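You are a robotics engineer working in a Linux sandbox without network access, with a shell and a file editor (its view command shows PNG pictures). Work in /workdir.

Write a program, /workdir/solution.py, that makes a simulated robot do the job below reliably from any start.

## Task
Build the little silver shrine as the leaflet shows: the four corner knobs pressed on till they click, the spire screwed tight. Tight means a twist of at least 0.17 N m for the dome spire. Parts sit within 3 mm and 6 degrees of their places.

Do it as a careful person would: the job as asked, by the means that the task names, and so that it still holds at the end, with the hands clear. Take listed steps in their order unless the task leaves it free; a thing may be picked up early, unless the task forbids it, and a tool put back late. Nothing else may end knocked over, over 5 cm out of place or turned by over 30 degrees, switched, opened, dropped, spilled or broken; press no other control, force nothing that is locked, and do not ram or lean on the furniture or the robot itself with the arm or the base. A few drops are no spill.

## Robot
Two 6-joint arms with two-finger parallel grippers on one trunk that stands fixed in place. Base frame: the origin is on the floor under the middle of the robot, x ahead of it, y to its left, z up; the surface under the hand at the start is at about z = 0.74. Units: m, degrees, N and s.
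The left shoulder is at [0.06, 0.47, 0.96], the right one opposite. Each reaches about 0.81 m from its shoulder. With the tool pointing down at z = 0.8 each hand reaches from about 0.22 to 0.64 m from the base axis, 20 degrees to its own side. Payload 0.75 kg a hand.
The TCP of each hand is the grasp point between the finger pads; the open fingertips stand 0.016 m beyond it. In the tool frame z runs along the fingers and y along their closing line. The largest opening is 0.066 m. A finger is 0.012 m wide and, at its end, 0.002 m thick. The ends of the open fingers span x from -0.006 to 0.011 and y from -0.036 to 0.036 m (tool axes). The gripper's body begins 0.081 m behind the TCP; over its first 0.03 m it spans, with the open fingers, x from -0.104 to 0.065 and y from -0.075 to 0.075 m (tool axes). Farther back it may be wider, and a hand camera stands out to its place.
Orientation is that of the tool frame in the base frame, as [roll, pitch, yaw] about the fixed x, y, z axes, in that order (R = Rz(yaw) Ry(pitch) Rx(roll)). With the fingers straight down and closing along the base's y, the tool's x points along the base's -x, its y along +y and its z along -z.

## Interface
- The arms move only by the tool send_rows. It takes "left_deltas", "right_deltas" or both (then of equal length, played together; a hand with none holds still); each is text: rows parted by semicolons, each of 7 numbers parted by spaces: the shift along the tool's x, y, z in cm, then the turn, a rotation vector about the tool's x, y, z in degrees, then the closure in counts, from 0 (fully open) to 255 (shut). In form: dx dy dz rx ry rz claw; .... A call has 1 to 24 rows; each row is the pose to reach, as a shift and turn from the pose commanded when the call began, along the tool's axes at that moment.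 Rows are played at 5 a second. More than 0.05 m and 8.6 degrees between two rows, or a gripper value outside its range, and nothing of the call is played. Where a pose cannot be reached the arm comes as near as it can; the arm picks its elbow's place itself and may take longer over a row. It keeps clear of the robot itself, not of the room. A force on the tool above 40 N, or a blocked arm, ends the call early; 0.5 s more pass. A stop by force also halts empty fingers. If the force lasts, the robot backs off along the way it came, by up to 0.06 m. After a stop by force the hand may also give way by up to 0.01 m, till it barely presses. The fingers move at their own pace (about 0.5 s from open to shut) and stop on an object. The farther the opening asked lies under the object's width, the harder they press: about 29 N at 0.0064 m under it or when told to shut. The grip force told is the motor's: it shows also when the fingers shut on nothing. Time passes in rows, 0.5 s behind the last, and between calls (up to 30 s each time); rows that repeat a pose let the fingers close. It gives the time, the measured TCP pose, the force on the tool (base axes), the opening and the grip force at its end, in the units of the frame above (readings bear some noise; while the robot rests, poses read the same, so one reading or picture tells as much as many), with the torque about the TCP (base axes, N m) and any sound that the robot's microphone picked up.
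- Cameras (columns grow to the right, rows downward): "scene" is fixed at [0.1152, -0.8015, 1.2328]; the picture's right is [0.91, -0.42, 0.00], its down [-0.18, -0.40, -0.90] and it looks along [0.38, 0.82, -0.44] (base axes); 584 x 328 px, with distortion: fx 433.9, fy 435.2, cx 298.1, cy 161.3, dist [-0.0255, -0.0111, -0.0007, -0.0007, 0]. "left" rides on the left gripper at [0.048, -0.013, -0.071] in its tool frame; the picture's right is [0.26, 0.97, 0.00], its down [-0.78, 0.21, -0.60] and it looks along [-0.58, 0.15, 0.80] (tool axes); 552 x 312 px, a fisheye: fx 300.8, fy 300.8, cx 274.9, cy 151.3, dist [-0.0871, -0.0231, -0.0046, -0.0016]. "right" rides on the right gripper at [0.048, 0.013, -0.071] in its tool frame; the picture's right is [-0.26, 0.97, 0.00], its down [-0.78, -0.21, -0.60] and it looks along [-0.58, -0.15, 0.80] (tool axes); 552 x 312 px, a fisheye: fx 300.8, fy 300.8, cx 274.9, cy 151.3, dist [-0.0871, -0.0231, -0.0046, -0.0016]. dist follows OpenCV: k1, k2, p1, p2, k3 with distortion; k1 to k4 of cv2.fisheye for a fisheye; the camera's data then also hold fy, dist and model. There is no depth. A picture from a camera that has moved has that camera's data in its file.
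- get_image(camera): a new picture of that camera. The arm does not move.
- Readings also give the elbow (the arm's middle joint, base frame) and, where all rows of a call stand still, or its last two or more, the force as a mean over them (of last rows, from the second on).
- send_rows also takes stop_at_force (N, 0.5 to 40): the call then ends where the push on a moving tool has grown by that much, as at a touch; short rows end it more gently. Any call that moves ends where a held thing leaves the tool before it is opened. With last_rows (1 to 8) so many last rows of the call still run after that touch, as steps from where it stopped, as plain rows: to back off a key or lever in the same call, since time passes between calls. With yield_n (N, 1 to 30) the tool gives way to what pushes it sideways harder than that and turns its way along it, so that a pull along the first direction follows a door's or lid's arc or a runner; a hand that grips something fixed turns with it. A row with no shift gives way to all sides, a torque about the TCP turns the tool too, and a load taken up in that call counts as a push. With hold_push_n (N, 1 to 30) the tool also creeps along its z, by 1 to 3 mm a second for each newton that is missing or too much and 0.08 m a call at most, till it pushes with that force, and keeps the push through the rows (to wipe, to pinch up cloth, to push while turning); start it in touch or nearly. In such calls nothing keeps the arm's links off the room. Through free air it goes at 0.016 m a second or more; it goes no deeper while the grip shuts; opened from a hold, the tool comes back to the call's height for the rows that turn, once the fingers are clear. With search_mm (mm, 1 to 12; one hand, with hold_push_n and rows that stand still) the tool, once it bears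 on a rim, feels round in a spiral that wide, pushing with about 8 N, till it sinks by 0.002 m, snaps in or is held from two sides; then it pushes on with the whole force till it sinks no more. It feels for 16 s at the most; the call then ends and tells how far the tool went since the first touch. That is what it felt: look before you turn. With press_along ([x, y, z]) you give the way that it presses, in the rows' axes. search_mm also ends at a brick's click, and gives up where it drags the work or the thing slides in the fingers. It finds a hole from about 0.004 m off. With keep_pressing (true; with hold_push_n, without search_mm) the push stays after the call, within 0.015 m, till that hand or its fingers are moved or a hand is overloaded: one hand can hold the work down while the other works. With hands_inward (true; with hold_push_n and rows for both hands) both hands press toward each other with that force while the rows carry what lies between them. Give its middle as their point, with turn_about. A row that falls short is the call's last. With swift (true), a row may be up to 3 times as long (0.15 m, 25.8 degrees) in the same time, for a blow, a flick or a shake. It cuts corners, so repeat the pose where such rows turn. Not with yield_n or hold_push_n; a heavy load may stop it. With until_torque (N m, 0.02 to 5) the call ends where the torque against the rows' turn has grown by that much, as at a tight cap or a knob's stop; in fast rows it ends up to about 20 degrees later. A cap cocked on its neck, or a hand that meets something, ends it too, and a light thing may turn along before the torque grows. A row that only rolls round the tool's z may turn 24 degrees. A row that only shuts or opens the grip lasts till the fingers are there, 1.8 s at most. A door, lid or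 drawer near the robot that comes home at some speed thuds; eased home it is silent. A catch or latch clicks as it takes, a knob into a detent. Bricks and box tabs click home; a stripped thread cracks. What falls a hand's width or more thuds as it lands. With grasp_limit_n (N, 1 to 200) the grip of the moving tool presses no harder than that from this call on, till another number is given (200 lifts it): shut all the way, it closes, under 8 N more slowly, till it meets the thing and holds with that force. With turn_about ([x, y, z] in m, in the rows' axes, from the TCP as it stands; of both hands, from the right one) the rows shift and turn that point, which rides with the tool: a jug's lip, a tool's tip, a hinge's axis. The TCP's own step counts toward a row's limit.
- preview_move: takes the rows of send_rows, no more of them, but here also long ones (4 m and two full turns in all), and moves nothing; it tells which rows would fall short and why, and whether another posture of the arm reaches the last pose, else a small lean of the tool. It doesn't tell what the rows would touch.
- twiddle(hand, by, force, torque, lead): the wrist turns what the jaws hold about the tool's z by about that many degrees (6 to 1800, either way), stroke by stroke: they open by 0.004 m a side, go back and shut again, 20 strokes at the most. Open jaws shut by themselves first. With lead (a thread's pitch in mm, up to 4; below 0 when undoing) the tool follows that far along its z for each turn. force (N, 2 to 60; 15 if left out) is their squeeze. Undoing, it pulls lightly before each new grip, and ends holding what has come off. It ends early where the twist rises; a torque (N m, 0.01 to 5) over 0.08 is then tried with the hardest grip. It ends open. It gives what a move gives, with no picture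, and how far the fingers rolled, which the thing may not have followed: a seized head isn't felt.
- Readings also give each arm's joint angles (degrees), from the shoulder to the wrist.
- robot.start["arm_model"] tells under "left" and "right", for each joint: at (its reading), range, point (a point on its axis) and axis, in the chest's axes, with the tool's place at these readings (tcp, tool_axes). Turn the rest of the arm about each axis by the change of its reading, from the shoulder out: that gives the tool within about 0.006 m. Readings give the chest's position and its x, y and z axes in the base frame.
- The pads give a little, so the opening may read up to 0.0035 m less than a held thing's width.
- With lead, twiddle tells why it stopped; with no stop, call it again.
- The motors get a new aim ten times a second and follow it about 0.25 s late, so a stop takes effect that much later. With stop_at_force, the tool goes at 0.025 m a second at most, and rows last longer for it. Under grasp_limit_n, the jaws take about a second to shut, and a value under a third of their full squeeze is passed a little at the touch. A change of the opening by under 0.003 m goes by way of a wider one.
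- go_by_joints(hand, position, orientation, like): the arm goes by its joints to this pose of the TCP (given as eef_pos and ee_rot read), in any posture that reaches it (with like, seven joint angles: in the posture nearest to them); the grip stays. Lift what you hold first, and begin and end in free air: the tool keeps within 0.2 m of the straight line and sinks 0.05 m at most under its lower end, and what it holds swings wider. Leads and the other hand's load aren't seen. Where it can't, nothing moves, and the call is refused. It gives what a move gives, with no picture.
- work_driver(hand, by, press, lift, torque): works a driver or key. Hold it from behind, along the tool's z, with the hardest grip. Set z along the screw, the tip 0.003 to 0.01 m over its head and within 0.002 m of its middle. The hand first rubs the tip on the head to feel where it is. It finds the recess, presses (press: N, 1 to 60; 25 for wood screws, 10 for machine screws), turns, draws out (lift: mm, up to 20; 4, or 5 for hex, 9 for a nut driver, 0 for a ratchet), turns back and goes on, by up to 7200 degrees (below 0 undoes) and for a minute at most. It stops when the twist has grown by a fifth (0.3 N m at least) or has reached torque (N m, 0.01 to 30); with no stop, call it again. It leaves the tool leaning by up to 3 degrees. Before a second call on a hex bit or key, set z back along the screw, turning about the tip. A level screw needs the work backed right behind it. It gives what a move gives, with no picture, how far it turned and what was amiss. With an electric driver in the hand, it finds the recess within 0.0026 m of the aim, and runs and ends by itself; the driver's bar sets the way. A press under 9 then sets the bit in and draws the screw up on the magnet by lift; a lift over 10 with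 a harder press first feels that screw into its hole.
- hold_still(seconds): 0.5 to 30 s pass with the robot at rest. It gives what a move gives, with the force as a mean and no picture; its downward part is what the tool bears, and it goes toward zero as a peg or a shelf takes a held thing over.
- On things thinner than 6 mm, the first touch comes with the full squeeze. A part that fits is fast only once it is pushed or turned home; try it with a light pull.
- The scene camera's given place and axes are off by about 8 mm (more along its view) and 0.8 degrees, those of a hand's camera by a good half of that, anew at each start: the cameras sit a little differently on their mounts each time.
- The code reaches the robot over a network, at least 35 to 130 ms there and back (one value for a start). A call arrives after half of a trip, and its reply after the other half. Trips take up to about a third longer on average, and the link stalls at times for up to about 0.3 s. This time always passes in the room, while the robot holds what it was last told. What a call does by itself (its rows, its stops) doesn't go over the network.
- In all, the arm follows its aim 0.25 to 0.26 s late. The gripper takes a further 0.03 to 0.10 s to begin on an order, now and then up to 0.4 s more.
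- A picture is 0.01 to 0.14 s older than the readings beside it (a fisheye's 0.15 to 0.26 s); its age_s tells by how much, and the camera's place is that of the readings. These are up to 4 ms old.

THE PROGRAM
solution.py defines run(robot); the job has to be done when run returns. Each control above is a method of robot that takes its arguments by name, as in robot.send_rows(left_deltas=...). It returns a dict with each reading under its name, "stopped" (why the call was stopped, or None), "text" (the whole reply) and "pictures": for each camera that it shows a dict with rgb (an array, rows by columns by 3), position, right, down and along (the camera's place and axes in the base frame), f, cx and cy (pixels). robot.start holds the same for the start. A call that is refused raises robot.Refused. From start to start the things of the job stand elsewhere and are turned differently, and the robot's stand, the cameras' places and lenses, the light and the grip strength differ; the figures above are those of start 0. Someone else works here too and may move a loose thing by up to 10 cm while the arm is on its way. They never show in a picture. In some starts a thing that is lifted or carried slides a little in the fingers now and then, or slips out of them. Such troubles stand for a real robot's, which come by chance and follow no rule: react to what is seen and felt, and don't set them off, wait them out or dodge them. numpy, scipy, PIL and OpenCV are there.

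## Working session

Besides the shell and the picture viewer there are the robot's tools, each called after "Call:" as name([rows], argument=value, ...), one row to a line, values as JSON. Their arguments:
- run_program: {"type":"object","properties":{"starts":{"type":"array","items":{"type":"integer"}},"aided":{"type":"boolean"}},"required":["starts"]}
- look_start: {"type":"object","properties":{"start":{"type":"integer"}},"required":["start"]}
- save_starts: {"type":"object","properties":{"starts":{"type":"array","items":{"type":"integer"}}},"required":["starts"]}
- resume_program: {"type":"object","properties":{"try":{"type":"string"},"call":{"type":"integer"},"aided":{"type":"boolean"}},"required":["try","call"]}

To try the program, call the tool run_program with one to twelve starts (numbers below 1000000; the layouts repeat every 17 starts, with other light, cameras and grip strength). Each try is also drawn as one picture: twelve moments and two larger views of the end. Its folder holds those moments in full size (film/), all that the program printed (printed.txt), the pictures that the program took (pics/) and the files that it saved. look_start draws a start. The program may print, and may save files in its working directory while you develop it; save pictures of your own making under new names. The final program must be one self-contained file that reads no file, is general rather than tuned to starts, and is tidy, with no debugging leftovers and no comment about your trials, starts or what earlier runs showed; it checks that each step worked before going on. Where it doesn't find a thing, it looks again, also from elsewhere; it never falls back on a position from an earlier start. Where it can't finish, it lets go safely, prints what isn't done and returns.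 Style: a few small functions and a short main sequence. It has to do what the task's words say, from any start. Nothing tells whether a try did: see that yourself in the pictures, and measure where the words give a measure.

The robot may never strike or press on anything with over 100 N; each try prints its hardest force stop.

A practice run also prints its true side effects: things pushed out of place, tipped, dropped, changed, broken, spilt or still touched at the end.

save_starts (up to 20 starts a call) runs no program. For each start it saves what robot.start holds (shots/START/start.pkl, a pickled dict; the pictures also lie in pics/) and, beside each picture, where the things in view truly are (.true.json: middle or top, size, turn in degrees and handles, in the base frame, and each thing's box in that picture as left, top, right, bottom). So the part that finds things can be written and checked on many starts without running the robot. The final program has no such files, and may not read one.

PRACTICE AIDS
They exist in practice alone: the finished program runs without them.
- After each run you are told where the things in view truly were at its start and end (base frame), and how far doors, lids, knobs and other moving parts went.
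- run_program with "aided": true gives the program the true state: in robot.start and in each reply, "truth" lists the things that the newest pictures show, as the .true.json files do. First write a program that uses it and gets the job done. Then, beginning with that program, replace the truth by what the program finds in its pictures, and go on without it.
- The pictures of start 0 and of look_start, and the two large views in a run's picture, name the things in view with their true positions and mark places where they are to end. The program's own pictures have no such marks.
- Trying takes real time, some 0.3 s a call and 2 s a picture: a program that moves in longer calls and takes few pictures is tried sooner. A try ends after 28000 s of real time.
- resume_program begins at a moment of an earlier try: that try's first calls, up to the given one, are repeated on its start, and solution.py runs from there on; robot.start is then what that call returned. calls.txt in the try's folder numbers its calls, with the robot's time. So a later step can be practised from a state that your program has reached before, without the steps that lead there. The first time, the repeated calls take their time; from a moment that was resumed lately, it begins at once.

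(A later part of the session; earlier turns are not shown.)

```bash
cd /workdir; cat src/a_geometry.py src/b_shapes.py src/c_vision.py
```

```text
"""Builds the little silver shrine with two arms, guided by the hand cameras."""
import cv2
import numpy as np
from scipy.optimize import least_squares
from scipy.spatial import ConvexHull
from scipy.spatial.transform import Rotation

MM = 1e-3
DEG = np.pi / 180
X, Y, Z = np.eye(3)
TRAY_TOP = 0.752
TABLE_TOP = 0.740


class Trouble(Exception):
    """A step did not work."""


# ---------------------------------------------------------------- geometry
# A pose is a 4 x 4 matrix. Lengths are in m, except in the parts' drawings (mm).

def turn(vector):
    pose = np.eye(4)
    pose[:3, :3] = cv2.Rodrigues(np.asarray(vector, float))[0]
    return pose


def shift(vector):
    pose = np.eye(4)
    pose[:3, 3] = vector
    return pose


def turn_of(pose):
    return Rotation.from_matrix(pose[:3, :3]).as_rotvec()


def inverse(pose):
    return np.linalg.inv(pose)


def apply(pose, points):
    return points @ pose[:3, :3].T + pose[:3, 3]


def length(vectors):
    return np.linalg.norm(vectors, axis=-1)


def unit(vectors):
    return vectors / (length(vectors)[..., None] + 1e-12)


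def nudge(pose, step):
    """The pose shifted by step[:3] and turned about its origin by step[3:]."""
    moved = turn(step[3:]) @ pose
    moved[:3, 3] = pose[:3, 3] + step[:3]
    return moved


def step_to(start, goal):
    """The step that nudges start onto goal."""
    return np.r_[goal[:3, 3] - start[:3, 3], turn_of(goal @ inverse(start))]


def pointing_down(yaw, lean=0.0, toward=0.0):
    """A tool orientation whose fingertips lean out in the compass direction toward."""
    axis = np.array([np.sin(toward), -np.cos(toward), 0])
    return turn(lean * axis) @ turn(yaw * Z) @ turn(np.pi * Y)


# ------------------------------------------------------------------ shapes

def ring(radius, z, x=0, y=0, corners=24):
    angles = np.arange(corners) * 2 * np.pi / corners
    return np.c_[x + radius * np.cos(angles), y + radius * np.sin(angles), np.full(corners, z)]


def rectangle(half_x, half_y, z, x=0, y=0):
    return np.array([[-1, -1, 0], [1, -1, 0], [1, 1, 0], [-1, 1, 0]]) * [half_x, half_y, 0] + [x, y, z]


def block(half_x, half_y, low, high, x=0, y=0):
    return np.vstack([rectangle(half_x, half_y, z, x, y) for z in (low, high)])


def lathe(*profile, x=0, y=0):
    return np.vstack([ring(radius, z, x, y) for radius, z in profile])


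def plate(half_thickness, *profile):
    return np.array([[side * half, face * half_thickness, z]
                     for half, z in profile for side in (-1, 1) for face in (-1, 1)])


def hull_edges(points):
    """The edges of a convex solid, each with the normals of its two faces."""
    hull = ConvexHull(points)
    normals = hull.equations[:, :3]
    for face, corners in enumerate(hull.simplices):
        for corner, other in enumerate(hull.neighbors[face]):
            if other > face and normals[face] @ normals[other] < 0.99999:
                yield *points[np.delete(corners, corner)], normals[face], normals[other]


class Shape:
    """Convex solids, and marks on their top faces, sampled along their edges."""

    def __init__(self, colour, solids, marks=(), spacing=1.5, creases=False):
        self.colour, self.spacing, self.creases = colour, spacing, creases
        self.solids = [np.asarray(points, float) * MM for points in solids]
        self.planes = [np.unique(ConvexHull(points).equations.round(6), axis=0) for points in self.solids]
        edges = [(*edge, False) for points in self.solids for edge in hull_edges(points)]
        edges += [(a * MM, b * MM, Z, Z, True) for loop in marks for a, b in zip(loop, np.roll(loop, 1, 0))]
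        samples = []
        for a, b, first, second, mark in edges:
            span = length(b - a) / (spacing * MM)
            count = max(1, round(span))
            for share in (np.arange(count) + 0.5) / count:
                sharp = mark or (creases and first @ second < 0.85)
                samples.append((a + share * (b - a), unit(b - a), first, second, sharp, span / count))
        self.points, self.along, self.first, self.second, self.sharp, self.weight = map(np.array, zip(*samples))

    def crossing(self, eye, points):
        """Which sight lines meet the shape before their point, and which behind it."""
        before, behind = np.zeros((2, len(points)), bool)
        for planes in self.planes:
            height = points @ planes[:, :3].T + planes[:, 3] + 0.1 * MM
            slope = (eye - points) @ planes[:, :3].T + 1e-15
            reach = -height / slope
            enter = np.where(slope < 0, reach, -np.inf).max(1)
            leave = np.where(slope > 0, reach, 1).min(1)
            before |= np.maximum(enter, 0) < leave
            behind |= enter < np.minimum(leave, 0)
        return before, behind

    def edges_seen(self, eye):
        """The samples that show as edges from the eye, and which of them are outline."""
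        sight = eye - self.points
        first, second = (sight * self.first).sum(1) > 0, (sight * self.second).sum(1) > 0
        index = np.flatnonzero((first != second) | (self.sharp & first))
        hidden, backed = self.crossing(eye, self.points[index])
        outline = (first != second)[index] & ~backed
        keep = ~hidden & (outline | self.sharp[index] | self.creases)
        return index[keep], outline[keep]


# ------------------------------------------------------------------ vision

def nominal_mount(sign):
    """A hand camera's pose in its tool's frame."""
    axes = np.array([[-0.2565 * sign, 0.9665, 0], [-0.7758, -0.2058 * sign, -0.5965], [-0.5765, -0.153 * sign, 0.8026]])
    pose = shift([0.048, 0.013 * sign, -0.071])
    pose[:3, :3] = Rotation.from_matrix(axes.T).as_matrix()
    return pose


# Sections of a finger in the tool's frame (mm): z, lowest x, highest x, and y from the pad's plane, inner and outer.
FINGER = np.array([[16, -1.8, 8.1, 0.1, 1.9], [-32, -19.2, 17.6, 4.9, 23], [-62, -30, 28, 5, 42]])


def finger_corners(opening, side, sections=FINGER):
    return np.array([[x * MM, side * (opening / 2 + y * MM), z * MM]
                     for z, *rest in sections for x in rest[:2] for y in rest[2:]])


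def ramp(values, start, end):
    return np.clip((values - start) / (end - start), 0, 1).astype(np.float32)


def sample(image, pixels):
    flat = pixels.reshape(len(pixels), -1, 2).astype(np.float32)
    values = cv2.remap(image, flat, None, cv2.INTER_LINEAR, borderMode=cv2.BORDER_REPLICATE)
    return values.reshape(pixels.shape[:-1] + image.shape[2:])


class Picture:
    """A hand camera's picture, with where it was taken and what its pixels are made of."""

    def __init__(self, data, arm):
        self.arm, self.q, self.opening = arm, arm.q, arm.opening
        self.focal = np.array([data["f"], data["fy"]])
        self.centre = np.array([data["cx"], data["cy"]])
        self.distortion = np.r_[data["dist"][::-1], 1]
        self.rgb = np.asarray(data["rgb"], np.float32)
        self.size = np.array(self.rgb.shape[1::-1])
        self.free = self.beside_fingers()
        self.made_of = self.materials()

    @property
    def pose(self):
        return self.arm.true_pose(self.q) @ self.arm.mount

    def project(self, points):
        """The pixels of points given in the camera's frame."""
        radius = length(points[..., :2]) + 1e-12
        angle = np.minimum(np.arctan2(radius, points[..., 2]), 1.25)
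        scale = angle * np.polyval(self.distortion, angle ** 2) / radius
        return points[..., :2] * scale[..., None] * self.focal + self.centre

    def rays(self, pixels):
        """The sight lines of pixels, in the camera's frame."""
        plane = (pixels - self.centre) / self.focal
        angles = np.linspace(0, 1.25, 200)
        angle = np.interp(length(plane), angles * np.polyval(self.distortion, angles ** 2), angles)[..., None]
        return np.concatenate([np.sin(angle) * unit(plane), np.cos(angle)], -1)

    def finger_pixels(self, sections):
        covered = np.zeros(self.rgb.shape[:2], np.uint8)
        for side in (-1, 1):
            for pair in zip(sections, sections[1:]):
                corners = apply(inverse(self.arm.mount), finger_corners(self.opening, side, pair))
                hull = cv2.convexHull((corners[:, :2] / corners[:, 2:].clip(0.004)).astype(np.float32))[:, 0]
                loop = np.vstack([np.linspace(a, b, 12) for a, b in zip(hull, np.roll(hull, -1, 0))])
                cv2.fillPoly(covered, [self.project(np.c_[loop, np.ones(len(loop))]).round().astype(np.int32)], 1)
        return covered

    def beside_fingers(self):
        """One where the picture shows the room, zero on the fingers and around the lens's circle."""
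        free = 1 - cv2.dilate(self.finger_pixels(FINGER), np.ones((7, 7), np.uint8))
        free &= cv2.circle(np.zeros_like(free), self.centre.round().astype(int).tolist(), 268, 1, -1)
        return cv2.copyMakeBorder(free[3:-3, 3:-3], 3, 3, 3, 3, cv2.BORDER_CONSTANT).astype(np.float32)

    def materials(self):
        """How much each pixel looks like each material, with the grey fingers as white balance."""
        smooth = cv2.GaussianBlur(self.rgb, (0, 0), 0.7)
        logs = np.log(smooth + 6)
        warm, yellow, bright = logs[..., 0] - logs[..., 1], logs[..., 1] - logs[..., 2], smooth.max(2)
        fingers = (self.finger_pixels(FINGER[:2]) > 0) & (bright < 80) & (warm > -0.1)
        if fingers.sum() > 500:
            warm, yellow = warm - np.median(warm[fingers]), yellow - np.median(yellow[fingers])
        gold = ramp(yellow, 0.36, 0.62) * ramp(warm, -0.16, -0.04)
        grey = np.maximum(ramp(np.hypot(warm, yellow), 0.18, 0.10), ramp(smooth.min(2), 190, 220))
        return {"gold": np.maximum(gold, ramp(warm, 0.42, 0.6)), "red": ramp(warm, 0.42, 0.6),
                "silver": grey * ramp(bright, 45, 75), "felt": ramp(warm, -0.2, -0.3),
                "dark": ramp(bright, 95, 60)}


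class Trace:
    """The edges that a shape at a pose should show in a picture."""

    def __init__(self, picture, camera, shape, pose, screens=(), masked=True):
        self.picture, self.shape, self.view = picture, shape, inverse(camera)
        index, self.outline = shape.edges_seen(apply(inverse(pose), camera[:3, 3]))
        self.points = apply(pose, shape.points[index])
        self.pixels = self.project(self.points)
        along = self.project(self.points + 0.1 * MM * shape.along[index] @ pose[:3, :3].T) - self.pixels
        outward = self.project(self.points + 0.1 * MM * (shape.first + shape.second)[index] @ pose[:3, :3].T)
        self.normals = unit(along[:, ::-1] * [1, -1])
        self.normals *= np.where(((outward - self.pixels) * self.normals).sum(1) < 0, -1, 1)[:, None]
        self.weight = np.minimum(length(along) * 10 * shape.spacing * shape.weight[index] / 3, 1)
        self.whole = self.weight.sum() + 1e-9
        if len(index):
            inside = ((self.pixels > 3) & (self.pixels < picture.size - 4)).all(1)
            self.weight *= inside * (sample(picture.free, self.pixels) if masked else 1)
        for screen, place in screens:
            self.weight *= ~screen.crossing(apply(inverse(place), camera[:3, 3]), apply(inverse(place), self.points))[0]
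        keep = self.weight > 0
        self.points, self.pixels, self.normals, self.outline, self.weight = (
            values[keep] for values in (self.points, self.pixels, self.normals, self.outline, self.weight))

    def project(self, points):
        return self.picture.project(apply(self.view, points))

    def matches(self, spread):
        """How far out along each normal the picture has the edge (pixels), and how clear it is."""
        steps = np.arange(-np.ceil(2.5 * spread) - 3, np.ceil(2.5 * spread) + 3.1, 0.5)
        line = self.pixels[:, None] + steps[:, None] * self.normals[:, None]
        across = self.normals[:, None, ::-1] * [1, -1]
        colours = sum(sample(self.picture.rgb, line + side * across) for side in (-1, 0, 1)) / 3
        material = sample(self.picture.made_of[self.shape.colour], line)
        slope = length(colours[:, 6:-4] - colours[:, 4:-6])
        inner, outer = material[:, :-10], material[:, 10:]
        fitting = np.where(self.outline[:, None], (0.15 + inner) * (1.3 - outer) / 1.5, 0.5)
        fitting *= np.where(self.outline[:, None] & (self.shape.colour == "gold"), inner > outer + 0.2, 1)
        clearness = (slope ** 2 / (slope ** 2 + 10 ** 2) * fitting)[:, 1:-1]
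        peak = (slope[:, 1:-1] >= slope[:, :-2]) & (slope[:, 1:-1] > slope[:, 2:])
        score = peak * clearness * slope[:, 1:-1] ** 0.3 * np.exp(-0.5 * (steps[6:-6] / spread) ** 2)
        rows, best = np.arange(len(score)), score.argmax(1)
        before, top, after = (slope[rows, best + k] for k in range(3))
        offset = steps[6 + best] + 0.25 * (before - after) / np.minimum(before - 2 * top + after, -1e-6)
        return offset, np.minimum(2 * clearness[rows, best], 1) * (score[rows, best] > 0)

    def best_shift(self, reach):
        """The sideways step (pixels) at which the outline best parts the material from the rest."""
        every = np.flatnonzero(self.outline)[::1 + self.outline.sum() // 120]
        if len(every) < 4:
            return np.zeros(2), 0
        steps = np.linspace(-reach, reach, 2 * min(int(reach / 1.5) + 1, 16) + 1)
        shifts = np.stack(np.meshgrid(steps, steps), -1).reshape(-1, 2)
        gap = max(2, steps[1] - steps[0])
        material = cv2.GaussianBlur(self.picture.made_of[self.shape.colour], (0, 0), gap / 2)
        places = self.pixels[every] + shifts[:, None]
        contrast = sample(material, places - gap * self.normals[every]) - sample(material, places + gap * self.normals[every])
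        scores = (contrast * sample(self.picture.free, places)) @ self.weight[every] / self.weight[every].sum()
        best = np.argmax(scores - 0.05 * (length(shifts) / reach) ** 2)
        return shifts[best], scores[best]

    def jacobian(self, origin):
        """How the edges move along their normals as the shape is nudged."""
        motions = [step[:3] + np.cross(step[3:], self.points - origin) for step in np.eye(6)]
        return np.stack([((self.project(self.points + 1e-5 * motion) - self.pixels) * self.normals).sum(1) / 1e-5
                         for motion in motions], 1)


class Fit:
    """A pose that lays a shape's edges on a picture's.

    slack is how far the pose may be from the guess, by the six parts of a step; reach is how many
    pixels aside the shape is sought first. score is the share of edges found, seen the share in view.
    """

    def __init__(self, picture, shape, guess, slack, reach=0, camera=None, spreads=(4, 3, 2, 1.3, 1.1), **options):
        camera = picture.pose if camera is None else camera
        prior = np.diag(np.asarray(slack, float) ** -2) if np.ndim(slack) == 1 else np.linalg.inv(slack)
        self.pose, self.score, self.seen, self.information = guess, 0, 0, prior
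        for count, spread in enumerate(((reach,) if reach else ()) + tuple(spreads)):
            trace = Trace(picture, camera, shape, self.pose, **options)
            if len(trace.points) < 6:
                self.score = self.seen = 0
                return
            if reach and count == 0:
                offset, clearness, spread = trace.normals @ trace.best_shift(reach)[0], 1, 3
            else:
                offset, clearness = trace.matches(spread)
            jacobian, pull = trace.jacobian(self.pose[:3, 3]), prior @ step_to(self.pose, guess)
            step = np.zeros(6)
            for again in range(4):
                miss = offset - jacobian @ step
                outlier = (miss / (0.6 * spread)) ** 2 * (again > 0)
                weighted = jacobian.T * (trace.weight * clearness / (1 + outlier) ** 2 / spread ** 2)
                self.information = weighted @ jacobian + prior
                step = np.linalg.solve(self.information, weighted @ offset + pull)
            self.pose = nudge(self.pose, step)
        self.score = trace.weight @ (clearness * (abs(miss) < 0.9)) / trace.weight.sum()
        self.seen = trace.weight.sum() / trace.whole
```

```bash
cd /workdir; cat src/d_arm.py src/e_parts.py src/f_calibration.py; echo ------; cat hook.py x_data.py dev.py sh.py dry.py build.py
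```

```text
# -------------------------------------------------------------------- arms

UPPER_ARM, ELBOW_OFFSET, FOREARM, HAND = 0.3059, 11.31 * DEG, 0.300, 0.1997
JOINT_RANGE = np.array([[-165, -100, 34, -165, 12, -168], [165, 67, 172, 165, 122, 168]]) * DEG
JOINT_SAG = np.array([0, 1.15, 0.45, 0, 0, 0]) * DEG
JOINT_FRICTION = np.array([0.16, 1.1, 0.55, 0.25, 0.33, 0.25]) * DEG
FULL_OPENING = 0.0661


class Arm:
    """One arm. Its poses are true ones: the readings put right by the joints' offsets."""

    def __init__(self, robot, side):
        self.robot, self.side = robot, side
        self.sign = 1 if side == "right" else -1
        self.shoulder = np.add(robot.start["arm_model"][side]["point"][1], robot.start["chest position"])
        self.offsets = np.array([0, 1.0, 0, 0, 0, 0]) * DEG
        self.base_error = np.zeros(3)
        self.mount = nominal_mount(self.sign)
        self.claw = 0
        self.aim = None
        self.note(robot.start)

    def forward(self, q):
        elbow = UPPER_ARM * np.array([np.sin(q[1] + ELBOW_OFFSET), 0, np.cos(q[1] + ELBOW_OFFSET)])
        return (shift(self.shoulder) @ turn(q[0] * Z) @ shift(elbow) @ turn((q[1] + q[2]) * Y)
                @ shift(FOREARM * Z) @ turn(q[3] * Z) @ turn(q[4] * Y) @ turn(q[5] * Z) @ shift(HAND * Z))

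    def backward(self, pose):
        wrist = pose[:3, 3] - HAND * pose[:3, 2] - self.shoulder
        cosine = (wrist @ wrist - UPPER_ARM ** 2 - FOREARM ** 2) / (2 * UPPER_ARM * FOREARM)
        bend = np.arccos(np.clip(cosine, -1, 1))
        swing = np.arctan2(wrist[1], wrist[0])
        upper = (np.arctan2(length(wrist[:2]), wrist[2])
                 - np.arctan2(FOREARM * np.sin(bend), UPPER_ARM + FOREARM * np.cos(bend)))
        rest = (turn(swing * Z) @ turn((upper + bend) * Y)).T @ pose
        return np.array([swing, upper - ELBOW_OFFSET, bend + ELBOW_OFFSET, np.arctan2(rest[1, 2], rest[0, 2]),
                         np.arccos(np.clip(rest[2, 2], -1, 1)), np.arctan2(rest[2, 1], -rest[2, 0])])

    def true_pose(self, q):
        return shift(self.base_error) @ self.forward(q + self.offsets)

    def joints_for(self, pose):
        return self.backward(shift(-self.base_error) @ pose) - self.offsets

    def room(self, pose):
        """How far the nearest joint is from its limit at this pose; below zero, it is out of reach."""
        q = self.joints_for(pose)
        return min((q - JOINT_RANGE[0]).min(), (JOINT_RANGE[1] - q).min())

    def note(self, reply):
        self.reply = reply
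        pose = shift(reply[self.side + "_eef_pos"])
        pose[:3, :3] = Rotation.from_euler("xyz", reply[self.side + "_ee_rot"], degrees=True).as_matrix()
        self.q = self.backward(pose)
        self.tool = self.true_pose(self.q)
        self.opening = reply[self.side + "_gripper_width"]
        self.force = np.array(reply[self.side + "_contact_force"])
        return reply

    def take_aim(self, q=None):
        """Gives the motors an absolute aim, as the rows count from an aim that a stop leaves unknown."""
        self.aim = self.q - JOINT_SAG if q is None else q
        pose = self.forward(self.aim)
        angles = Rotation.from_matrix(pose[:3, :3]).as_euler("xyz", degrees=True)
        self.note(self.robot.go_by_joints(hand=self.side, position=pose[:3, 3].tolist(), orientation=angles.tolist()))

    def send(self, aims, **options):
        """Plays motor aims as rows, and tells whether the call ran to its end."""
        origin = inverse(self.forward(self.aim))
        steps = [origin @ self.forward(q) for q in aims]
        rows = [" ".join(f"{value:.4f}" for value in (*step[:3, 3] * 100, *turn_of(step) / DEG)) for step in steps]
        text = ";".join(f"{row} {self.claw}" for row in rows)
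        reply = self.note(self.robot.send_rows(**{self.side + "_deltas": text}, **options))
        self.aim = self.q if reply["stopped"] else aims[-1]
        return not reply["stopped"]

    def follow(self, path, rest=0, **options):
        """Moves through joint angles, aiming beyond them by what sag and friction hold back."""
        if self.aim is None:
            self.take_aim()
        aims, lag = [self.aim], self.q - self.aim
        for before, q in zip([self.q] + list(path), path):
            way = np.sign(q - before)
            needed = JOINT_SAG - way * JOINT_FRICTION
            lag = np.where((abs(q - before) > 0.03 * DEG) & (way * (lag - needed) > 0), needed, lag)
            step = step_to(self.forward(aims[-1]), self.forward(q - lag))
            pieces = int(max(length(step[:3]) / 0.046, length(step[3:]) / (8 * DEG))) + 1
            aims += list(np.linspace(aims[-1], q - lag, pieces + 1)[1:])
        aims = aims[1:] + aims[-1:] * rest
        return all(self.send(aims[first:first + 24], **options) for first in range(0, len(aims), 24))

    def swing(self, goal, **options):
        """Goes to a pose, straight in joint angles."""
        q = self.joints_for(goal)
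        poses = [self.forward(angles) for angles in np.linspace(self.q, q, 9)]
        steps = np.array([step_to(a, b) for a, b in zip(poses, poses[1:])])
        count = int(8 * max(length(steps[:, :3]).max() / 0.04, length(steps[:, 3:]).max() / (7.5 * DEG))) + 1
        return self.follow(np.linspace(self.q, q, count + 1)[1:], **options)

    def slide(self, goal, pace=0.02, **options):
        """Goes to a pose on a straight line, by pace a row."""
        step = step_to(self.tool, goal)
        count = int(max(length(step[:3]) / pace, length(step[3:]) / (6 * DEG))) + 1
        return self.follow([self.joints_for(nudge(self.tool, step * k / count)) for k in range(1, count + 1)], **options)

    def set_opening(self, opening, **options):
        self.claw = int(np.clip(round(255 * (1 - opening / FULL_OPENING)), 0, 255))
        self.follow([self.q], **options)

    def viewing(self, point, orientation, distance):
        """The tool's pose from which the point shows at that distance, just above the fingertips."""
        sight = self.mount[:3, 3] + distance * unit(np.array([-0.42, -0.11 * self.sign, 0.9]))
        return shift(point) @ orientation @ shift(-sight)

    def bearing(self, point):
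        """The compass direction from the shoulder to a point."""
        return np.arctan2(point[1] - self.shoulder[1], point[0] - self.shoulder[0])

    def look(self):
        return Picture(self.robot.get_image(camera=self.side)["pictures"][self.side], self)


# ------------------------------------------------------------------- parts
# Each part's frame stands on the middle of its foot. The plinth's steps are at its -y side.

CORNERS = [(x, y) for y in (37, -37) for x in (-47, 47)]

PLINTH = Shape("silver",
               [block(70, 60, 0, 8), block(60, 50, 8, 22), block(66, 56, 22, 26), block(22, 14, 0, 10, y=-64),
                block(22, 8.8, 10, 18, y=-58.8), lathe((2.9, 26), (2.9, 35), y=-4.5), block(23.4, 5, 26, 38, y=41)]
               + [block(5, 16.3, 26, 38, x=x) for x in (-51.5, 51.5)]
               + [lathe((10.2, 26), (10.2, 38), x=x, y=y) for x, y in CORNERS],
               [rectangle(21, 2.4, 38, y=41)] + [rectangle(2.4, 13.9, 38, x=x) for x in (-51.5, 51.5)]
               + [ring(5.6, 38, x, y) for x, y in CORNERS], spacing=2.5, creases=True)


# ------------------------------------------------------------- calibration

def find_mount(arm, pictures):
    """Finds the camera's place on the hand from the outline of the open fingers."""
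    fingers = Shape("dark", [finger_corners(FULL_OPENING, side, FINGER[:2]) / MM for side in (-1, 1)], spacing=1)
    fingers.weight[fingers.points[:, 2] < -0.030] = 0
    rgb = np.mean([picture.rgb for picture in pictures], 0)
    first = pictures[0]
    mean = Picture({"rgb": rgb, "f": first.focal[0], "fy": first.focal[1], "cx": first.centre[0],
                    "cy": first.centre[1], "dist": first.distortion[-2::-1]}, arm)
    mean.free[:] = 1
    nominal = nominal_mount(arm.sign)
    fits = [Fit(mean, fingers, shift(depth * MM * nominal[:3, 2]), [6 * MM] * 3 + [0.4 * DEG] * 3, reach=30,
                camera=nominal, spreads=(6, 4, 3, 2, 1.5, 1.2), masked=False) for depth in (-6, 0, 6)]
    best = max(fits, key=lambda fit: fit.score)
    arm.mount = inverse(best.pose) @ nominal
    return best


def find_offsets(arms, sightings, places):
    """Finds the joints' offsets from sightings (picture, landmark's name, its pose in the camera's frame).

    places holds a guess of each landmark's pose, and is put right.
    """
    names = sorted({name for _, name, _ in sightings})
    guesses = [places[name] for name in names]
    expected = np.tile(np.r_[0, 1.0 * DEG, np.zeros(7)], len(arms))
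    scale = np.r_[np.tile([0.7 * DEG, 0.7 * DEG, 0.7 * DEG, 2 * DEG, 2 * DEG, 2 * DEG, 2 * MM, 2 * MM, 5 * MM], len(arms)),
                  np.tile([0.05, 0.05, 1 * MM, 0.3 * DEG, 0.3 * DEG, 0.3], len(names))]

    def misses(scaled):
        values = scaled * scale
        for arm, part in zip(arms, (values[:len(expected)] + expected).reshape(-1, 9)):
            arm.offsets, arm.base_error = part[:6], part[6:]
        for name, guess, step in zip(names, guesses, values[len(expected):].reshape(-1, 6)):
            places[name] = nudge(guess, step)
        errors = [step_to(inverse(picture.pose) @ places[name], seen)
                  / (np.array([MM, MM, 1.5 * MM, 0.6 * DEG, 0.6 * DEG, 0.4 * DEG]) * max(1, length(seen[:3, 3]) / 0.22) ** 2)
                  for picture, name, seen in sightings]
        return np.r_[np.ravel(errors), scaled]

    result = misses(least_squares(misses, np.zeros(len(scale)), loss="soft_l1", max_nfev=25).x)
    for arm in arms:
        arm.note(arm.reply)
    return result[:-len(scale)].reshape(-1, 6)

------

# ---- development only
import pickle, time
np.set_printoptions(precision=2, suppress=True, linewidth=200)
LOG = []
def vec(T): return np.r_[T[:3,3]/MM, turn_of(T)/DEG]
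def extra(r): return [l for l in r['text'].split('\n') if l and not l.startswith(('left_','right_','chest','time_s','left j','right j','truth','stops so far','stopped in'))]
def tag(name, **kw): LOG.append(dict(call='tag', name=name, **kw))
def slim(r, n):
    r = dict(r); r['pictures'] = {k: dict(v) for k, v in r.get('pictures', {}).items()}
    for k, v in r['pictures'].items(): cv2.imwrite('p%04d_%s.png' % (n, k), np.asarray(v.pop('rgb'), np.uint8)[..., ::-1])
    return r
class Tap:
    def __init__(s, robot): s.robot = robot; s.start = robot.start; s.Refused = robot.Refused; s.n = 0; LOG.append(dict(call='start', reply=slim(robot.start, 0)))
    def __getattr__(s, name):
        def call(**kw):
            s.n += 1
            r = getattr(s.robot, name)(**kw); LOG.append(dict(call=name, n=s.n, args=kw, reply=slim(r, s.n)))
            e = extra(r)
            if name != 'get_image' and (e or r.get('stopped')): print('   #%d' % s.n, name, r.get('stopped'), e)
            return r
        return call
_look = Arm.look
def look(self):
    p = _look(self); LOG[-1].update(side=self.side, q=self.q, opening=self.opening, offsets=self.offsets, base=self.base_error, mount=self.mount); p.n = LOG[-1]['n']; return p
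Arm.look = look
def logged(main):
    def run(robot):
        t = time.process_time()
        try: main(Tap(robot))
        finally:
            print('cpu', round(time.process_time() - t, 1), 'calls', LOG[-1].get('n')); pickle.dump(LOG, open('log.pkl', 'wb'))
    return run
def truths(robot):
    out = {}
    for t in robot.start['truth']: out.setdefault(t['name'].split()[-1], []).append(shift([*t['centre'][:2], t['foot_top_z'][0]]) @ turn(t['yaw']*DEG*Z))
    out['plinth'] = [out['plinth'][0] @ shift([0, .009, 0])]
    return out
def park(a): a.swing(shift([.27, -.42*a.sign, 1.06]) @ pointing_down(0))
def cal(arms, place):
    S = []
    for a in arms:
        c = place[:3, 3]; b = a.bearing(c); pics = []
        for yaw, lean, tw in ((-90,10,0),(-50,25,0),(0,0,0),(0,30,0),(50,10,40),(100,15,0),(150,20,-30)):
            for d, more in ((.21,0),(.24,10),(.28,15),(.32,25),(.38,35),(.44,45)):
                P = a.viewing(c + .02*Z, pointing_down(b + yaw*DEG*a.sign, min(lean+more,55)*DEG, b + tw*DEG), d)
                if a.room(P) > 0 and P[2,3] > .92: break
            else: continue
            if not pics: a.swing(shift((max(0, 1.0-P[2,3]))*Z) @ P)
            a.swing(P, rest=2); pics.append(a.look())
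        f = find_mount(a, pics); print(a.side, 'mount', round(f.score, 2), step_to(nominal_mount(a.sign), a.mount)/MM)
        for p in pics:
            f = Fit(p, PLINTH, place, [.02]*3 + [4*DEG]*3, reach=36, spreads=(6,4,3,2,1.3,1.1)); print(p.n, round(f.score,2), round(f.seen,2), step_to(place, f.pose)/([MM]*3+[DEG]*3))
            if f.score > .4: S.append((p, 'plinth', inverse(p.pose) @ f.pose))
        a.swing(shift(.06*Z) @ a.tool) if a.room(shift(.06*Z) @ a.tool) > 0 else 0
        park(a)
    places = {'plinth': place}
    r = find_offsets(arms, S, places); print(r)
    for a in arms: print(a.offsets/DEG, a.base_error/MM)
    d = place @ inverse(places['plinth']); print('plinth', vec(place), vec(places['plinth']))
    return places['plinth'][:3,3] - place[:3,3]
def settle(a, P):
    for k in range(3):
        e = step_to(a.tool, P)
        if length(e[:3]) < .7*MM: break
        a.slide(P, rest=1)
    print('    settle', k, step_to(a.tool, P)/([MM]*3+[DEG]*3))
@logged
def run(robot):
    A, B = arms = Arm(robot, 'right'), Arm(robot, 'left'); T = truths(robot); print({k: len(v) for k, v in T.items()})
    park(B); off = cal(arms, T['plinth'][0]); off[2] = 0
    for name, h, w, yaw in (('pillar', 98, 30, None), ('panel', 78, 24, 90), ('railing', 42, 24, 90), ('knob', 21, 32, None), ('spire', 21, 42, None), ('seat', 21, 62, None), ('dome', 21, 66, None), ('roof', 24, 66, None)):
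        best = None
        for P in T.get(name, []):
            c = P[:3, 3] + off + h*MM*Z
            if name == 'knob' and any(length(c[:2]-o[0][:2,3]) < .07 for k, v in T.items() for o in zip(v) if k != 'knob'): continue
            for lean in (0, 10, 20):
                for a in arms:
                    b = a.bearing(c); G = shift(c) @ pointing_down(b if yaw is None else yaw*DEG*a.sign, lean*DEG, b if yaw is None else np.pi/2*a.sign)
                    if a.room(G) > 0 and a.room(shift(.1*Z) @ G) > 0 and best is None: best = a, G
        if best is None: print('skip', name); continue
        a, G = best; o = B if a is A else A; print(name, a.side, vec(G)); tag(name, G=G, P=P)
        high = shift([0, 0, 1.0 - G[2,3]]) @ G
        while a.room(high) < 0: high = shift(.02*unit(a.shoulder - high[:3,3])*[1,1,0]) @ high
        a.claw = round(255*(1 - w/66.1)); a.swing(high); a.slide(shift(.07*Z) @ G, rest=2); a.look()
        a.slide(shift(.035*Z) @ G, rest=1); settle(a, shift(.035*Z) @ G); a.look(); a.slide(G, pace=.01, rest=1); print('    at', step_to(a.tool, G)/([MM]*3+[DEG]*3), a.force); a.look()
        a.set_opening(0, rest=3); print('    shut', a.opening, a.reply[a.side+'_grasp_force'], step_to(a.tool, G)/([MM]*3+[DEG]*3)); a.look()
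        a.slide(shift(.04*Z) @ G, pace=.01, rest=1); a.look(); a.slide(high); print('    up', a.opening)
        c = np.array([.36, -.08*a.sign, 1.0]); mid = c - {'pillar': .04, 'panel': .03}.get(name, 0)*Z; b = o.bearing(c); d = {'pillar': .17, 'roof': .2, 'panel': .16}.get(name, .135)
        for k, (R, vl) in enumerate(((pointing_down(0), 55), (pointing_down(np.pi/2*a.sign), 55), (pointing_down(0, 60*DEG, np.pi/2*a.sign), 70))):
            H = shift(c) @ R
            if k == 2: mid = apply(H, Z*(c[2]-mid[2])*1.5)
            V = o.viewing(mid, pointing_down(-np.pi/2*a.sign + np.pi*0, vl*DEG, -np.pi/2*a.sign), d)
            if min(a.room(H), o.room(V)) < 0: print('no view', k, a.room(H), o.room(V)); continue
            a.swing(H, rest=1); o.swing(V, rest=2); tag('side', holder=a.side, tool=a.tool, opening=a.opening); o.look(); a.look()
        park(o); a.swing(high); a.slide(shift(.03*Z) @ G, rest=1); settle(a, shift(.03*Z) @ G); a.slide(shift(.001*Z) @ G, pace=.006, rest=1)
        print('    back', step_to(a.tool, G)/([MM]*3+[DEG]*3), a.force); a.set_opening(w*MM, rest=2); a.slide(shift(.1*Z) @ G); a.swing(high); park(a)
from lib import *
import pickle,json,glob,time
np.set_printoptions(precision=2,suppress=True,linewidth=200)
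def fake(side,start=0):
    class R: pass
    R.start=pickle.load(open(f'/workdir/shots/{start%17}/start.pkl','rb'));return Arm(R,side)
def overlay(pic,items,sc=3,pad=15,camera=None,full=False,text='',**kw):
    cam=pic.pose if camera is None else camera
    T=[Trace(pic,cam,s,p,**kw) for s,p in items];A=np.vstack([t.pixels for t in T]+[np.zeros((0,2))])
    if full or not len(A):x0,y0,x1,y1=0,0,552,312
    else:x0,y0=np.maximum(A.min(0)-pad,0).astype(int);x1,y1=(A.max(0)+pad).astype(int)
    im=cv2.resize(pic.rgb[y0:y1,x0:x1,::-1].astype(np.uint8),None,fx=sc,fy=sc,interpolation=cv2.INTER_CUBIC)
    for t in T:
        for u,o in zip(t.pixels,t.outline):cv2.circle(im,tuple(((u-[x0,y0]+.5)*sc*4-2).astype(int)),3,(255,0,255) if o else (255,128,0),-1,cv2.LINE_AA,2)
    if text:cv2.putText(im,text,(3,14),0,.5,(0,255,255),1)
    return im
def sheet(ims,cols,f='/workdir/v/a.png'):
    h=max(i.shape[0] for i in ims);w=max(i.shape[1] for i in ims);rows=(len(ims)+cols-1)//cols
    M=np.zeros((rows*h,cols*w,3),np.uint8)
    for k,i in enumerate(ims): M[k//cols*h:k//cols*h+i.shape[0],k%cols*w:k%cols*w+i.shape[1]]=i
    cv2.imwrite(f,M)
def truth(start):
    th={}
    for c in ['scene','left','right']:
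        for t in json.load(open(f'/workdir/shots/{start%17}/pics/000_{c}.true.json'))['things']: th[(t['name'],tuple(t['centre']))]=t
    return [th[k] for k in sorted(th)]
def oldpic(arm,p):
    arm.q=arm.backward(np.block([[p['tcp'][1],p['tcp'][0][:,None]],[0,0,0,1]]));arm.opening=p['w'];return Picture(p,arm)
def vec(T):return np.r_[T[:3,3]/MM,turn_of(T)/DEG]
class Run:
    def __init__(s,name):
        s.dir=glob.glob(f'/workdir/runs/{name}')[0];s.L=pickle.load(open(s.dir+'/log.pkl','rb'));s.start=s.L[0]['reply'];s.arms={h:Arm(s,h) for h in('right','left')}
        s.P={l['n']:l for l in s.L if l['call']=='get_image' and 'side' in l};s.final()
    def final(s):
        for l in s.P.values():a=s.arms[l['side']];a.offsets,a.base_error,a.mount=l['offsets'],l['base'],l['mount']
    def pic(s,n):
        l=s.P[n];a=s.arms[l['side']];a.q,a.opening=l['q'],l['opening'];d=dict(l['reply']['pictures'][l['side']]);d['rgb']=cv2.imread(s.dir+'/p%04d_%s.png'%(n,l['side']))[...,::-1];p=Picture(d,a);p.n=n;return p
    def tagged(s):
        out=[];t=None
        for l in s.L:
            if l['call']=='tag':t=l;out.append((l,[]))
            elif l['call']=='get_image' and out:out[-1][1].append(l['n'])
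        return out
# sh.py run cols scale n[:x0,y0,x1,y1]...
import sys;from dev import *
d=glob.glob(f'/workdir/runs/{sys.argv[1]}')[0];ims=[]
for k in sys.argv[4:]:
    k=k.split(':');i=cv2.imread(glob.glob(d+'/p%04d_*.png'%int(k[0]))[0])
    if len(k)>1: x0,y0,x1,y1=map(int,k[1].split(','));i=i[y0:y1,x0:x1]
    i=cv2.resize(i,None,fx=float(sys.argv[3]),fy=float(sys.argv[3]),interpolation=cv2.INTER_CUBIC);cv2.putText(i,k[0],(3,14),0,0.5,(0,255,255),1);ims.append(i)
sheet(ims,int(sys.argv[2]))
# kinematic dry run: no physics, blank pictures
import sys,pickle,numpy as np,json,importlib
sys.path.insert(0,'/workdir');import solution as S
from dev import truth
class R:
    Refused=Exception
    def __init__(s,n):
        s.start=pickle.load(open(f'/workdir/shots/{n}/start.pkl','rb'));s.start['truth']=truth(n);s.r={k:v for k,v in s.start.items() if k not in('pictures',)};s.P={};s.t=0
        for h in('left','right'):
            P=S.shift(s.r[h+'_eef_pos']);P[:3,:3]=S.Rotation.from_euler('xyz',s.r[h+'_ee_rot'],degrees=True).as_matrix();s.P[h]=P
        s.A={h:S.Arm(s,h) for h in s.P}
    def out(s):
        for h,P in s.P.items():
            P=s.A[h].forward(s.A[h].backward(P)+S.JOINT_SAG);s.r[h+'_eef_pos']=P[:3,3].tolist();s.r[h+'_ee_rot']=S.Rotation.from_matrix(P[:3,:3]).as_euler('xyz',degrees=True).tolist()
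        s.t+=.7;return dict(s.r,text='',stopped=None)
    def go_by_joints(s,hand,position,orientation):
        P=S.shift(position);P[:3,:3]=S.Rotation.from_euler('xyz',orientation,degrees=True).as_matrix();s.P[hand]=P;return s.out()
    def send_rows(s,**kw):
        for h in s.P:
            if h+'_deltas' in kw:
                rows=np.array([r.split() for r in kw[h+'_deltas'].split(';')],float);assert len(rows)<=24;prev=s.P[h];s.t+=.2*len(rows)
                for r in rows:
                    P=s.P[h]@S.shift(r[:3]/100)@S.turn(r[3:6]*S.DEG);e=S.step_to(prev,P);assert S.length(e[:3])<.05 and S.length(e[3:])<8.6*S.DEG,e;prev=P
                    if s.A[h].room(P)<-.1:print('LIMIT',h,s.A[h].backward(P)/S.DEG)
                s.P[h]=P;s.r[h+'_gripper_width']=.0661*(1-r[6]/255)
        return s.out()
    def get_image(s,camera):return dict(pictures={camera:s.start['pictures'][camera]},text='')
r=R(int(sys.argv[1]));import os;os.chdir('/tmp');S.run(r);print('time',r.t)
import sys,glob
# build.py [extra files...]  -> solution.py (src/[a-y]*.py + extras) ; also lib.py without extras
base=''.join(open(f).read() for f in sorted(glob.glob('/workdir/src/[a-y]_*.py')))
open('/workdir/lib.py','w').write(base)
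if len(sys.argv)>1 and sys.argv[1]=='lib':sys.exit()
open('/workdir/solution.py','w').write(base+''.join('\n'+open(f).read() for f in sys.argv[1:]))
```

```bash
cd /workdir; ls runs runs/008*; ls shots/0 shots/0/pics; python3 -c "
import json;d=json.load(open('shots/0/pics/000_right.true.json'));print(json.dumps(d)[:3000])"; cat tab.py
```

```text
runs:
002_start1
003_start3
004_start20
004_start3
005_start20
005_start3
005_start37
005_start54
006_start19
006_start3
006_start38
006_start57
006_start76
006_start95
007_start10
007_start8
007_start9
008_start8
008_start9

runs/008_start8:
calls.txt
film
film.png
log.pkl
p0000_left.png
p0000_right.png
p0000_scene.png
p0006_right.png
p0008_right.png
p0010_right.png
p0012_right.png
p0018_left.png
p0020_left.png
p0022_left.png
p0024_left.png
p0027_left.png
p0032_right.png
p0034_right.png
p0036_right.png
p0038_right.png
p0040_right.png
p0044_left.png
p0045_right.png
p0048_left.png
p0049_right.png
p0052_left.png
p0053_right.png
p0067_right.png
p0070_right.png
p0072_right.png
p0074_right.png
p0076_right.png
p0080_left.png
p0081_right.png
p0084_left.png
p0085_right.png
p0088_left.png
p0089_right.png
p0103_right.png
p0108_right.png
p0110_right.png
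p0112_right.png
p0114_right.png
p0118_left.png
p0119_right.png
p0122_left.png
p0123_right.png
p0126_left.png
p0127_right.png
p0141_right.png
p0146_right.png
p0148_right.png
p0150_right.png
p0152_right.png
p0156_left.png
p0157_right.png
p0160_left.png
p0161_right.png
p0164_left.png
p0165_right.png
p0179_left.png
p0184_left.png
p0186_left.png
p0188_left.png
p0190_left.png
p0194_right.png
p0195_left.png
p0198_right.png
p0199_left.png
p0202_right.png
p0203_left.png
p0217_right.png
p0222_right.png
p0224_right.png
p0226_right.png
p0228_right.png
p0232_left.png
p0233_right.png
p0236_left.png
p0237_right.png
p0240_left.png
p0241_right.png
p0255_left.png
p0260_left.png
p0262_left.png
p0264_left.png
p0266_left.png
p0270_right.png
p0271_left.png
p0274_right.png
p0275_left.png
p0278_right.png
p0279_left.png
p0291_left.png
p0296_left.png
p0298_left.png
p0300_left.png
p0302_left.png
p0306_right.png
p0307_left.png
p0310_right.png
p0311_left.png
p0314_right.png
p0315_left.png
pics
printed.txt
solution.py

runs/008_start9:
calls.txt
film
film.png
log.pkl
p0000_left.png
p0000_right.png
p0000_scene.png
p0006_right.png
p0008_right.png
p0010_right.png
p0012_right.png
p0018_left.png
p0020_left.png
p0022_left.png
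p0024_left.png
p0027_left.png
p0032_right.png
p0037_right.png
p0039_right.png
p0041_right.png
p0043_right.png
p0047_left.png
p0048_right.png
p0051_left.png
p0052_right.png
p0055_left.png
p0056_right.png
p0070_right.png
p0075_right.png
p0077_right.png
p0079_right.png
p0081_right.png
p0085_left.png
p0086_right.png
p0089_left.png
p0090_right.png
p0093_left.png
p0094_right.png
p0108_right.png
p0113_right.png
p0115_right.png
p0117_right.png
p0119_right.png
p0123_left.png
p0124_right.png
p0127_left.png
p0128_right.png
p0131_left.png
p0132_right.png
p0146_right.png
p0151_right.png
p0153_right.png
p0155_right.png
p0157_right.png
p0161_left.png
p0162_right.png
p0165_left.png
p0166_right.png
p0169_left.png
p0170_right.png
p0184_right.png
p0189_right.png
p0191_right.png
p0193_right.png
p0195_right.png
p0199_left.png
p0200_right.png
p0203_left.png
p0204_right.png
p0207_left.png
p0208_right.png
p0222_left.png
p0227_left.png
p0229_left.png
p0231_left.png
p0233_left.png
p0237_right.png
p0238_left.png
p0241_right.png
p0242_left.png
p0245_right.png
p0246_left.png
p0260_right.png
p0265_right.png
p0267_right.png
p0269_right.png
p0271_right.png
p0275_left.png
p0276_right.png
p0279_left.png
p0280_right.png
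p0283_left.png
p0284_right.png
p0298_left.png
p0303_left.png
p0305_left.png
p0307_left.png
p0309_left.png
p0313_right.png
p0314_left.png
p0317_right.png
p0318_left.png
p0321_right.png
p0322_left.png
pics
printed.txt
solution.py
shots/0:
pics
start.pkl

shots/0/pics:
000_left.json
000_left.png
000_left.true.json
000_right.json
000_right.png
000_right.true.json
000_scene.json
000_scene.png
000_scene.true.json
{"time_s": 0.0, "things": [{"name": "shrine plinth", "centre": [0.388, -0.174, 0.771], "size": [0.14, 0.138, 0.038], "yaw": 116.0, "tilt": 0, "foot_top_z": [0.752, 0.79], "box": [351, -101, 495, 41]}, {"name": "lotus seat", "centre": [0.438, 0.074, 0.762], "size": [0.042, 0.042, 0.02], "yaw": -141.0, "tilt": 0, "foot_top_z": [0.752, 0.772], "box": [506, -6, 533, 34]}, {"name": "arched panel", "centre": [0.565, -0.29, 0.796], "size": [0.058, 0.004, 0.087], "yaw": -90.0, "tilt": 0, "foot_top_z": [0.753, 0.84]}, {"name": "side railing", "centre": [0.58, -0.385, 0.775], "size": [0.044, 0.004, 0.045], "yaw": -90.0, "tilt": 0, "foot_top_z": [0.753, 0.798], "box": [308, 104, 340, 120]}, {"name": "side railing", "centre": [0.59, -0.035, 0.775], "size": [0.044, 0.004, 0.045], "yaw": -90.0, "tilt": 0, "foot_top_z": [0.753, 0.798], "box": [493, 79, 514, 95]}, {"name": "shrine pillar", "centre": [0.375, -0.29, 0.81], "size": [0.019, 0.019, 0.114], "yaw": -90.0, "tilt": 0, "foot_top_z": [0.753, 0.867], "box": [351, -51, 394, -26]}, {"name": "shrine pillar", "centre": [0.375, -0.35, 0.81], "size": [0.019, 0.019, 0.114], "yaw": -90.0, "tilt": 0, "foot_top_z": [0.753, 0.867], "box": [307, -43, 337, -25]}, {"name": "shrine pillar", "centre": [0.445, -0.29, 0.81], "size": [0.019, 0.019, 0.114], "yaw": -90.0, "tilt": 0, "foot_top_z": [0.753, 0.867], "box": [363, 1, 403, 32]}, {"name": "shrine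 pillar", "centre": [0.445, -0.35, 0.81], "size": [0.019, 0.019, 0.114], "yaw": -90.0, "tilt": 0, "foot_top_z": [0.753, 0.867], "box": [320, 7, 352, 38]}, {"name": "shrine roof", "centre": [0.577, 0.077, 0.787], "size": [0.132, 0.112, 0.069], "yaw": -91.0, "tilt": 0, "foot_top_z": [0.752, 0.821], "box": [492, 22, 548, 112]}, {"name": "fluted dome", "centre": [0.314, 0.109, 0.771], "size": [0.055, 0.055, 0.038], "yaw": -149.0, "tilt": 0, "foot_top_z": [0.752, 0.79], "box": [501, -33, 510, -22]}, {"name": "corner knob", "centre": [0.477, -0.357, 0.765], "size": [0.016, 0.016, 0.027], "yaw": -80.0, "tilt": 0, "foot_top_z": [0.752, 0.779], "box": [321, 30, 334, 44]}, {"name": "corner knob", "centre": [0.411, -0.315, 0.765], "size": [0.016, 0.016, 0.027], "yaw": -46.0, "tilt": 0, "foot_top_z": [0.752, 0.779], "box": [340, -19, 355, -6]}, {"name": "corner knob", "centre": [0.439, -0.383, 0.765], "size": [0.016, 0.016, 0.027], "yaw": 126.0, "tilt": 0, "foot_top_z": [0.752, 0.779], "box": [295, 8, 309, 21]}, {"name": "corner knob", "centre": [0.596, -0.282, 0.765], "size": [0.016, 0.016, 0.027], "yaw": -18.0, "tilt": 0, "foot_top_z": [0.752, 0.779]}, {"name": "dome spire", "centre": [0.443, -0.042, 0.777], "size": [0.025, 0.025, 0.05], "yaw": -155.0, "tilt": 0, "foot_top_z": [0.752, 0.802], "box": [483, -3, 509, 24]}]}
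import json,pickle
for s in range(17):
    th={}
    for c in ['scene','left','right']:
        for t in json.load(open(f'shots/{s}/pics/000_{c}.true.json'))['things']:
            th[(t['name'],tuple(t['centre']))]=t
    d=pickle.load(open(f'shots/{s}/start.pkl','rb'))
    print('START',s,d['left_eef_pos'],d['right_eef_pos'],d['pictures']['scene']['position'],d['pictures']['scene']['along'],len(th))
    for k,t in sorted(th.items()):
        ex={a:b for a,b in t.items() if a not in('name','centre','size','yaw','tilt','foot_top_z','box')}
        print('  ',t['name'],t['centre'],t['size'],t['yaw'],t['tilt'],t['foot_top_z'],ex)
```

```bash
cd /workdir; export OMP_NUM_THREADS=1; python3 sh.py 008_start8 3 1 44 48 52 156 160 164 194 198 202 232 236 240
```

```text
(no output)
```

View /workdir/v/a.png

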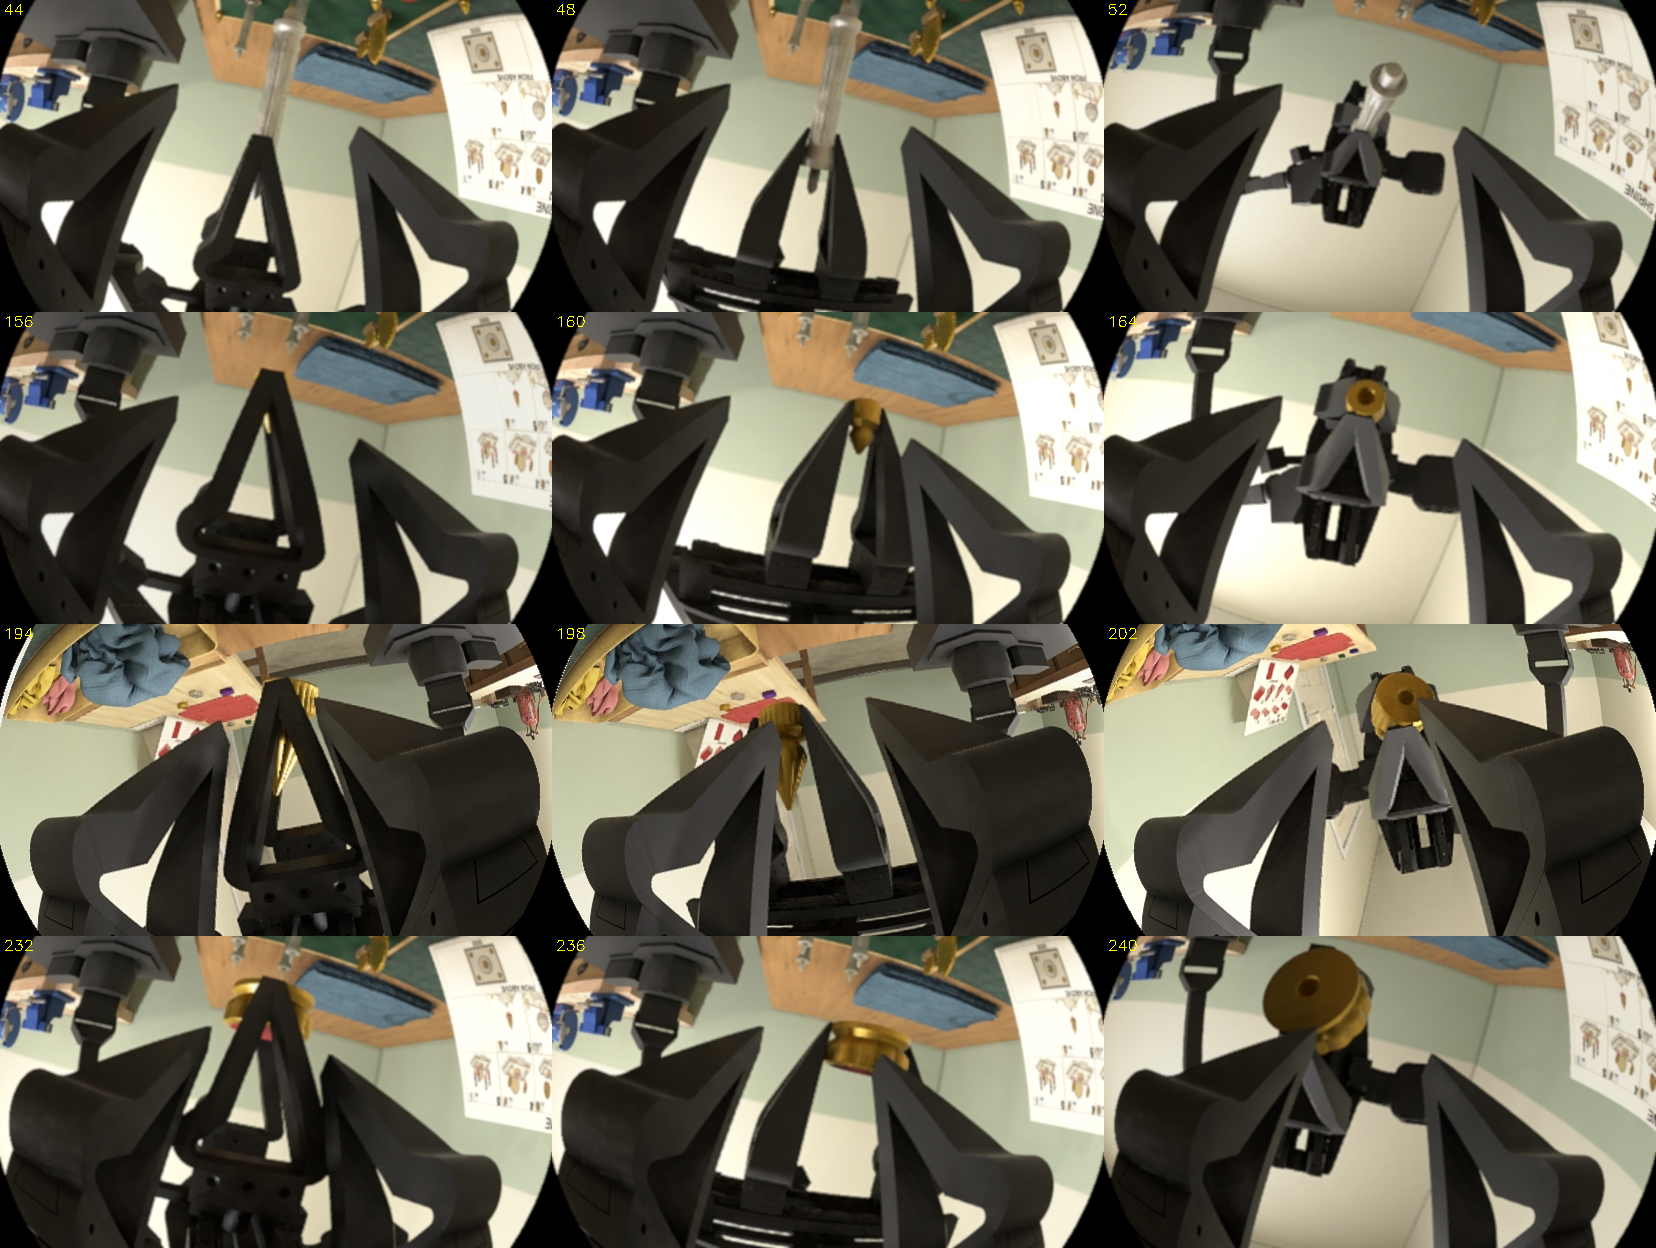

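View /workdir/start0/pics/000_scene.png

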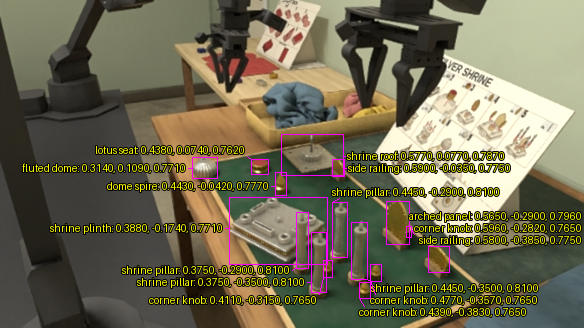

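```bash
cd /workdir; export OMP_NUM_THREADS=1; python3 sh.py 008_start8 4 2 32:160,20,380,260 34:160,20,380,260 38:160,20,380,260 45:160,20,380,260 67:160,20,380,260 70:160,20,380,260 74:160,20,380,260 81:160,20,380,260 103:160,20,380,260 108:160,20,380,260 112:160,20,380,260 119:160,20,380,260
```

```text
(no output)
```

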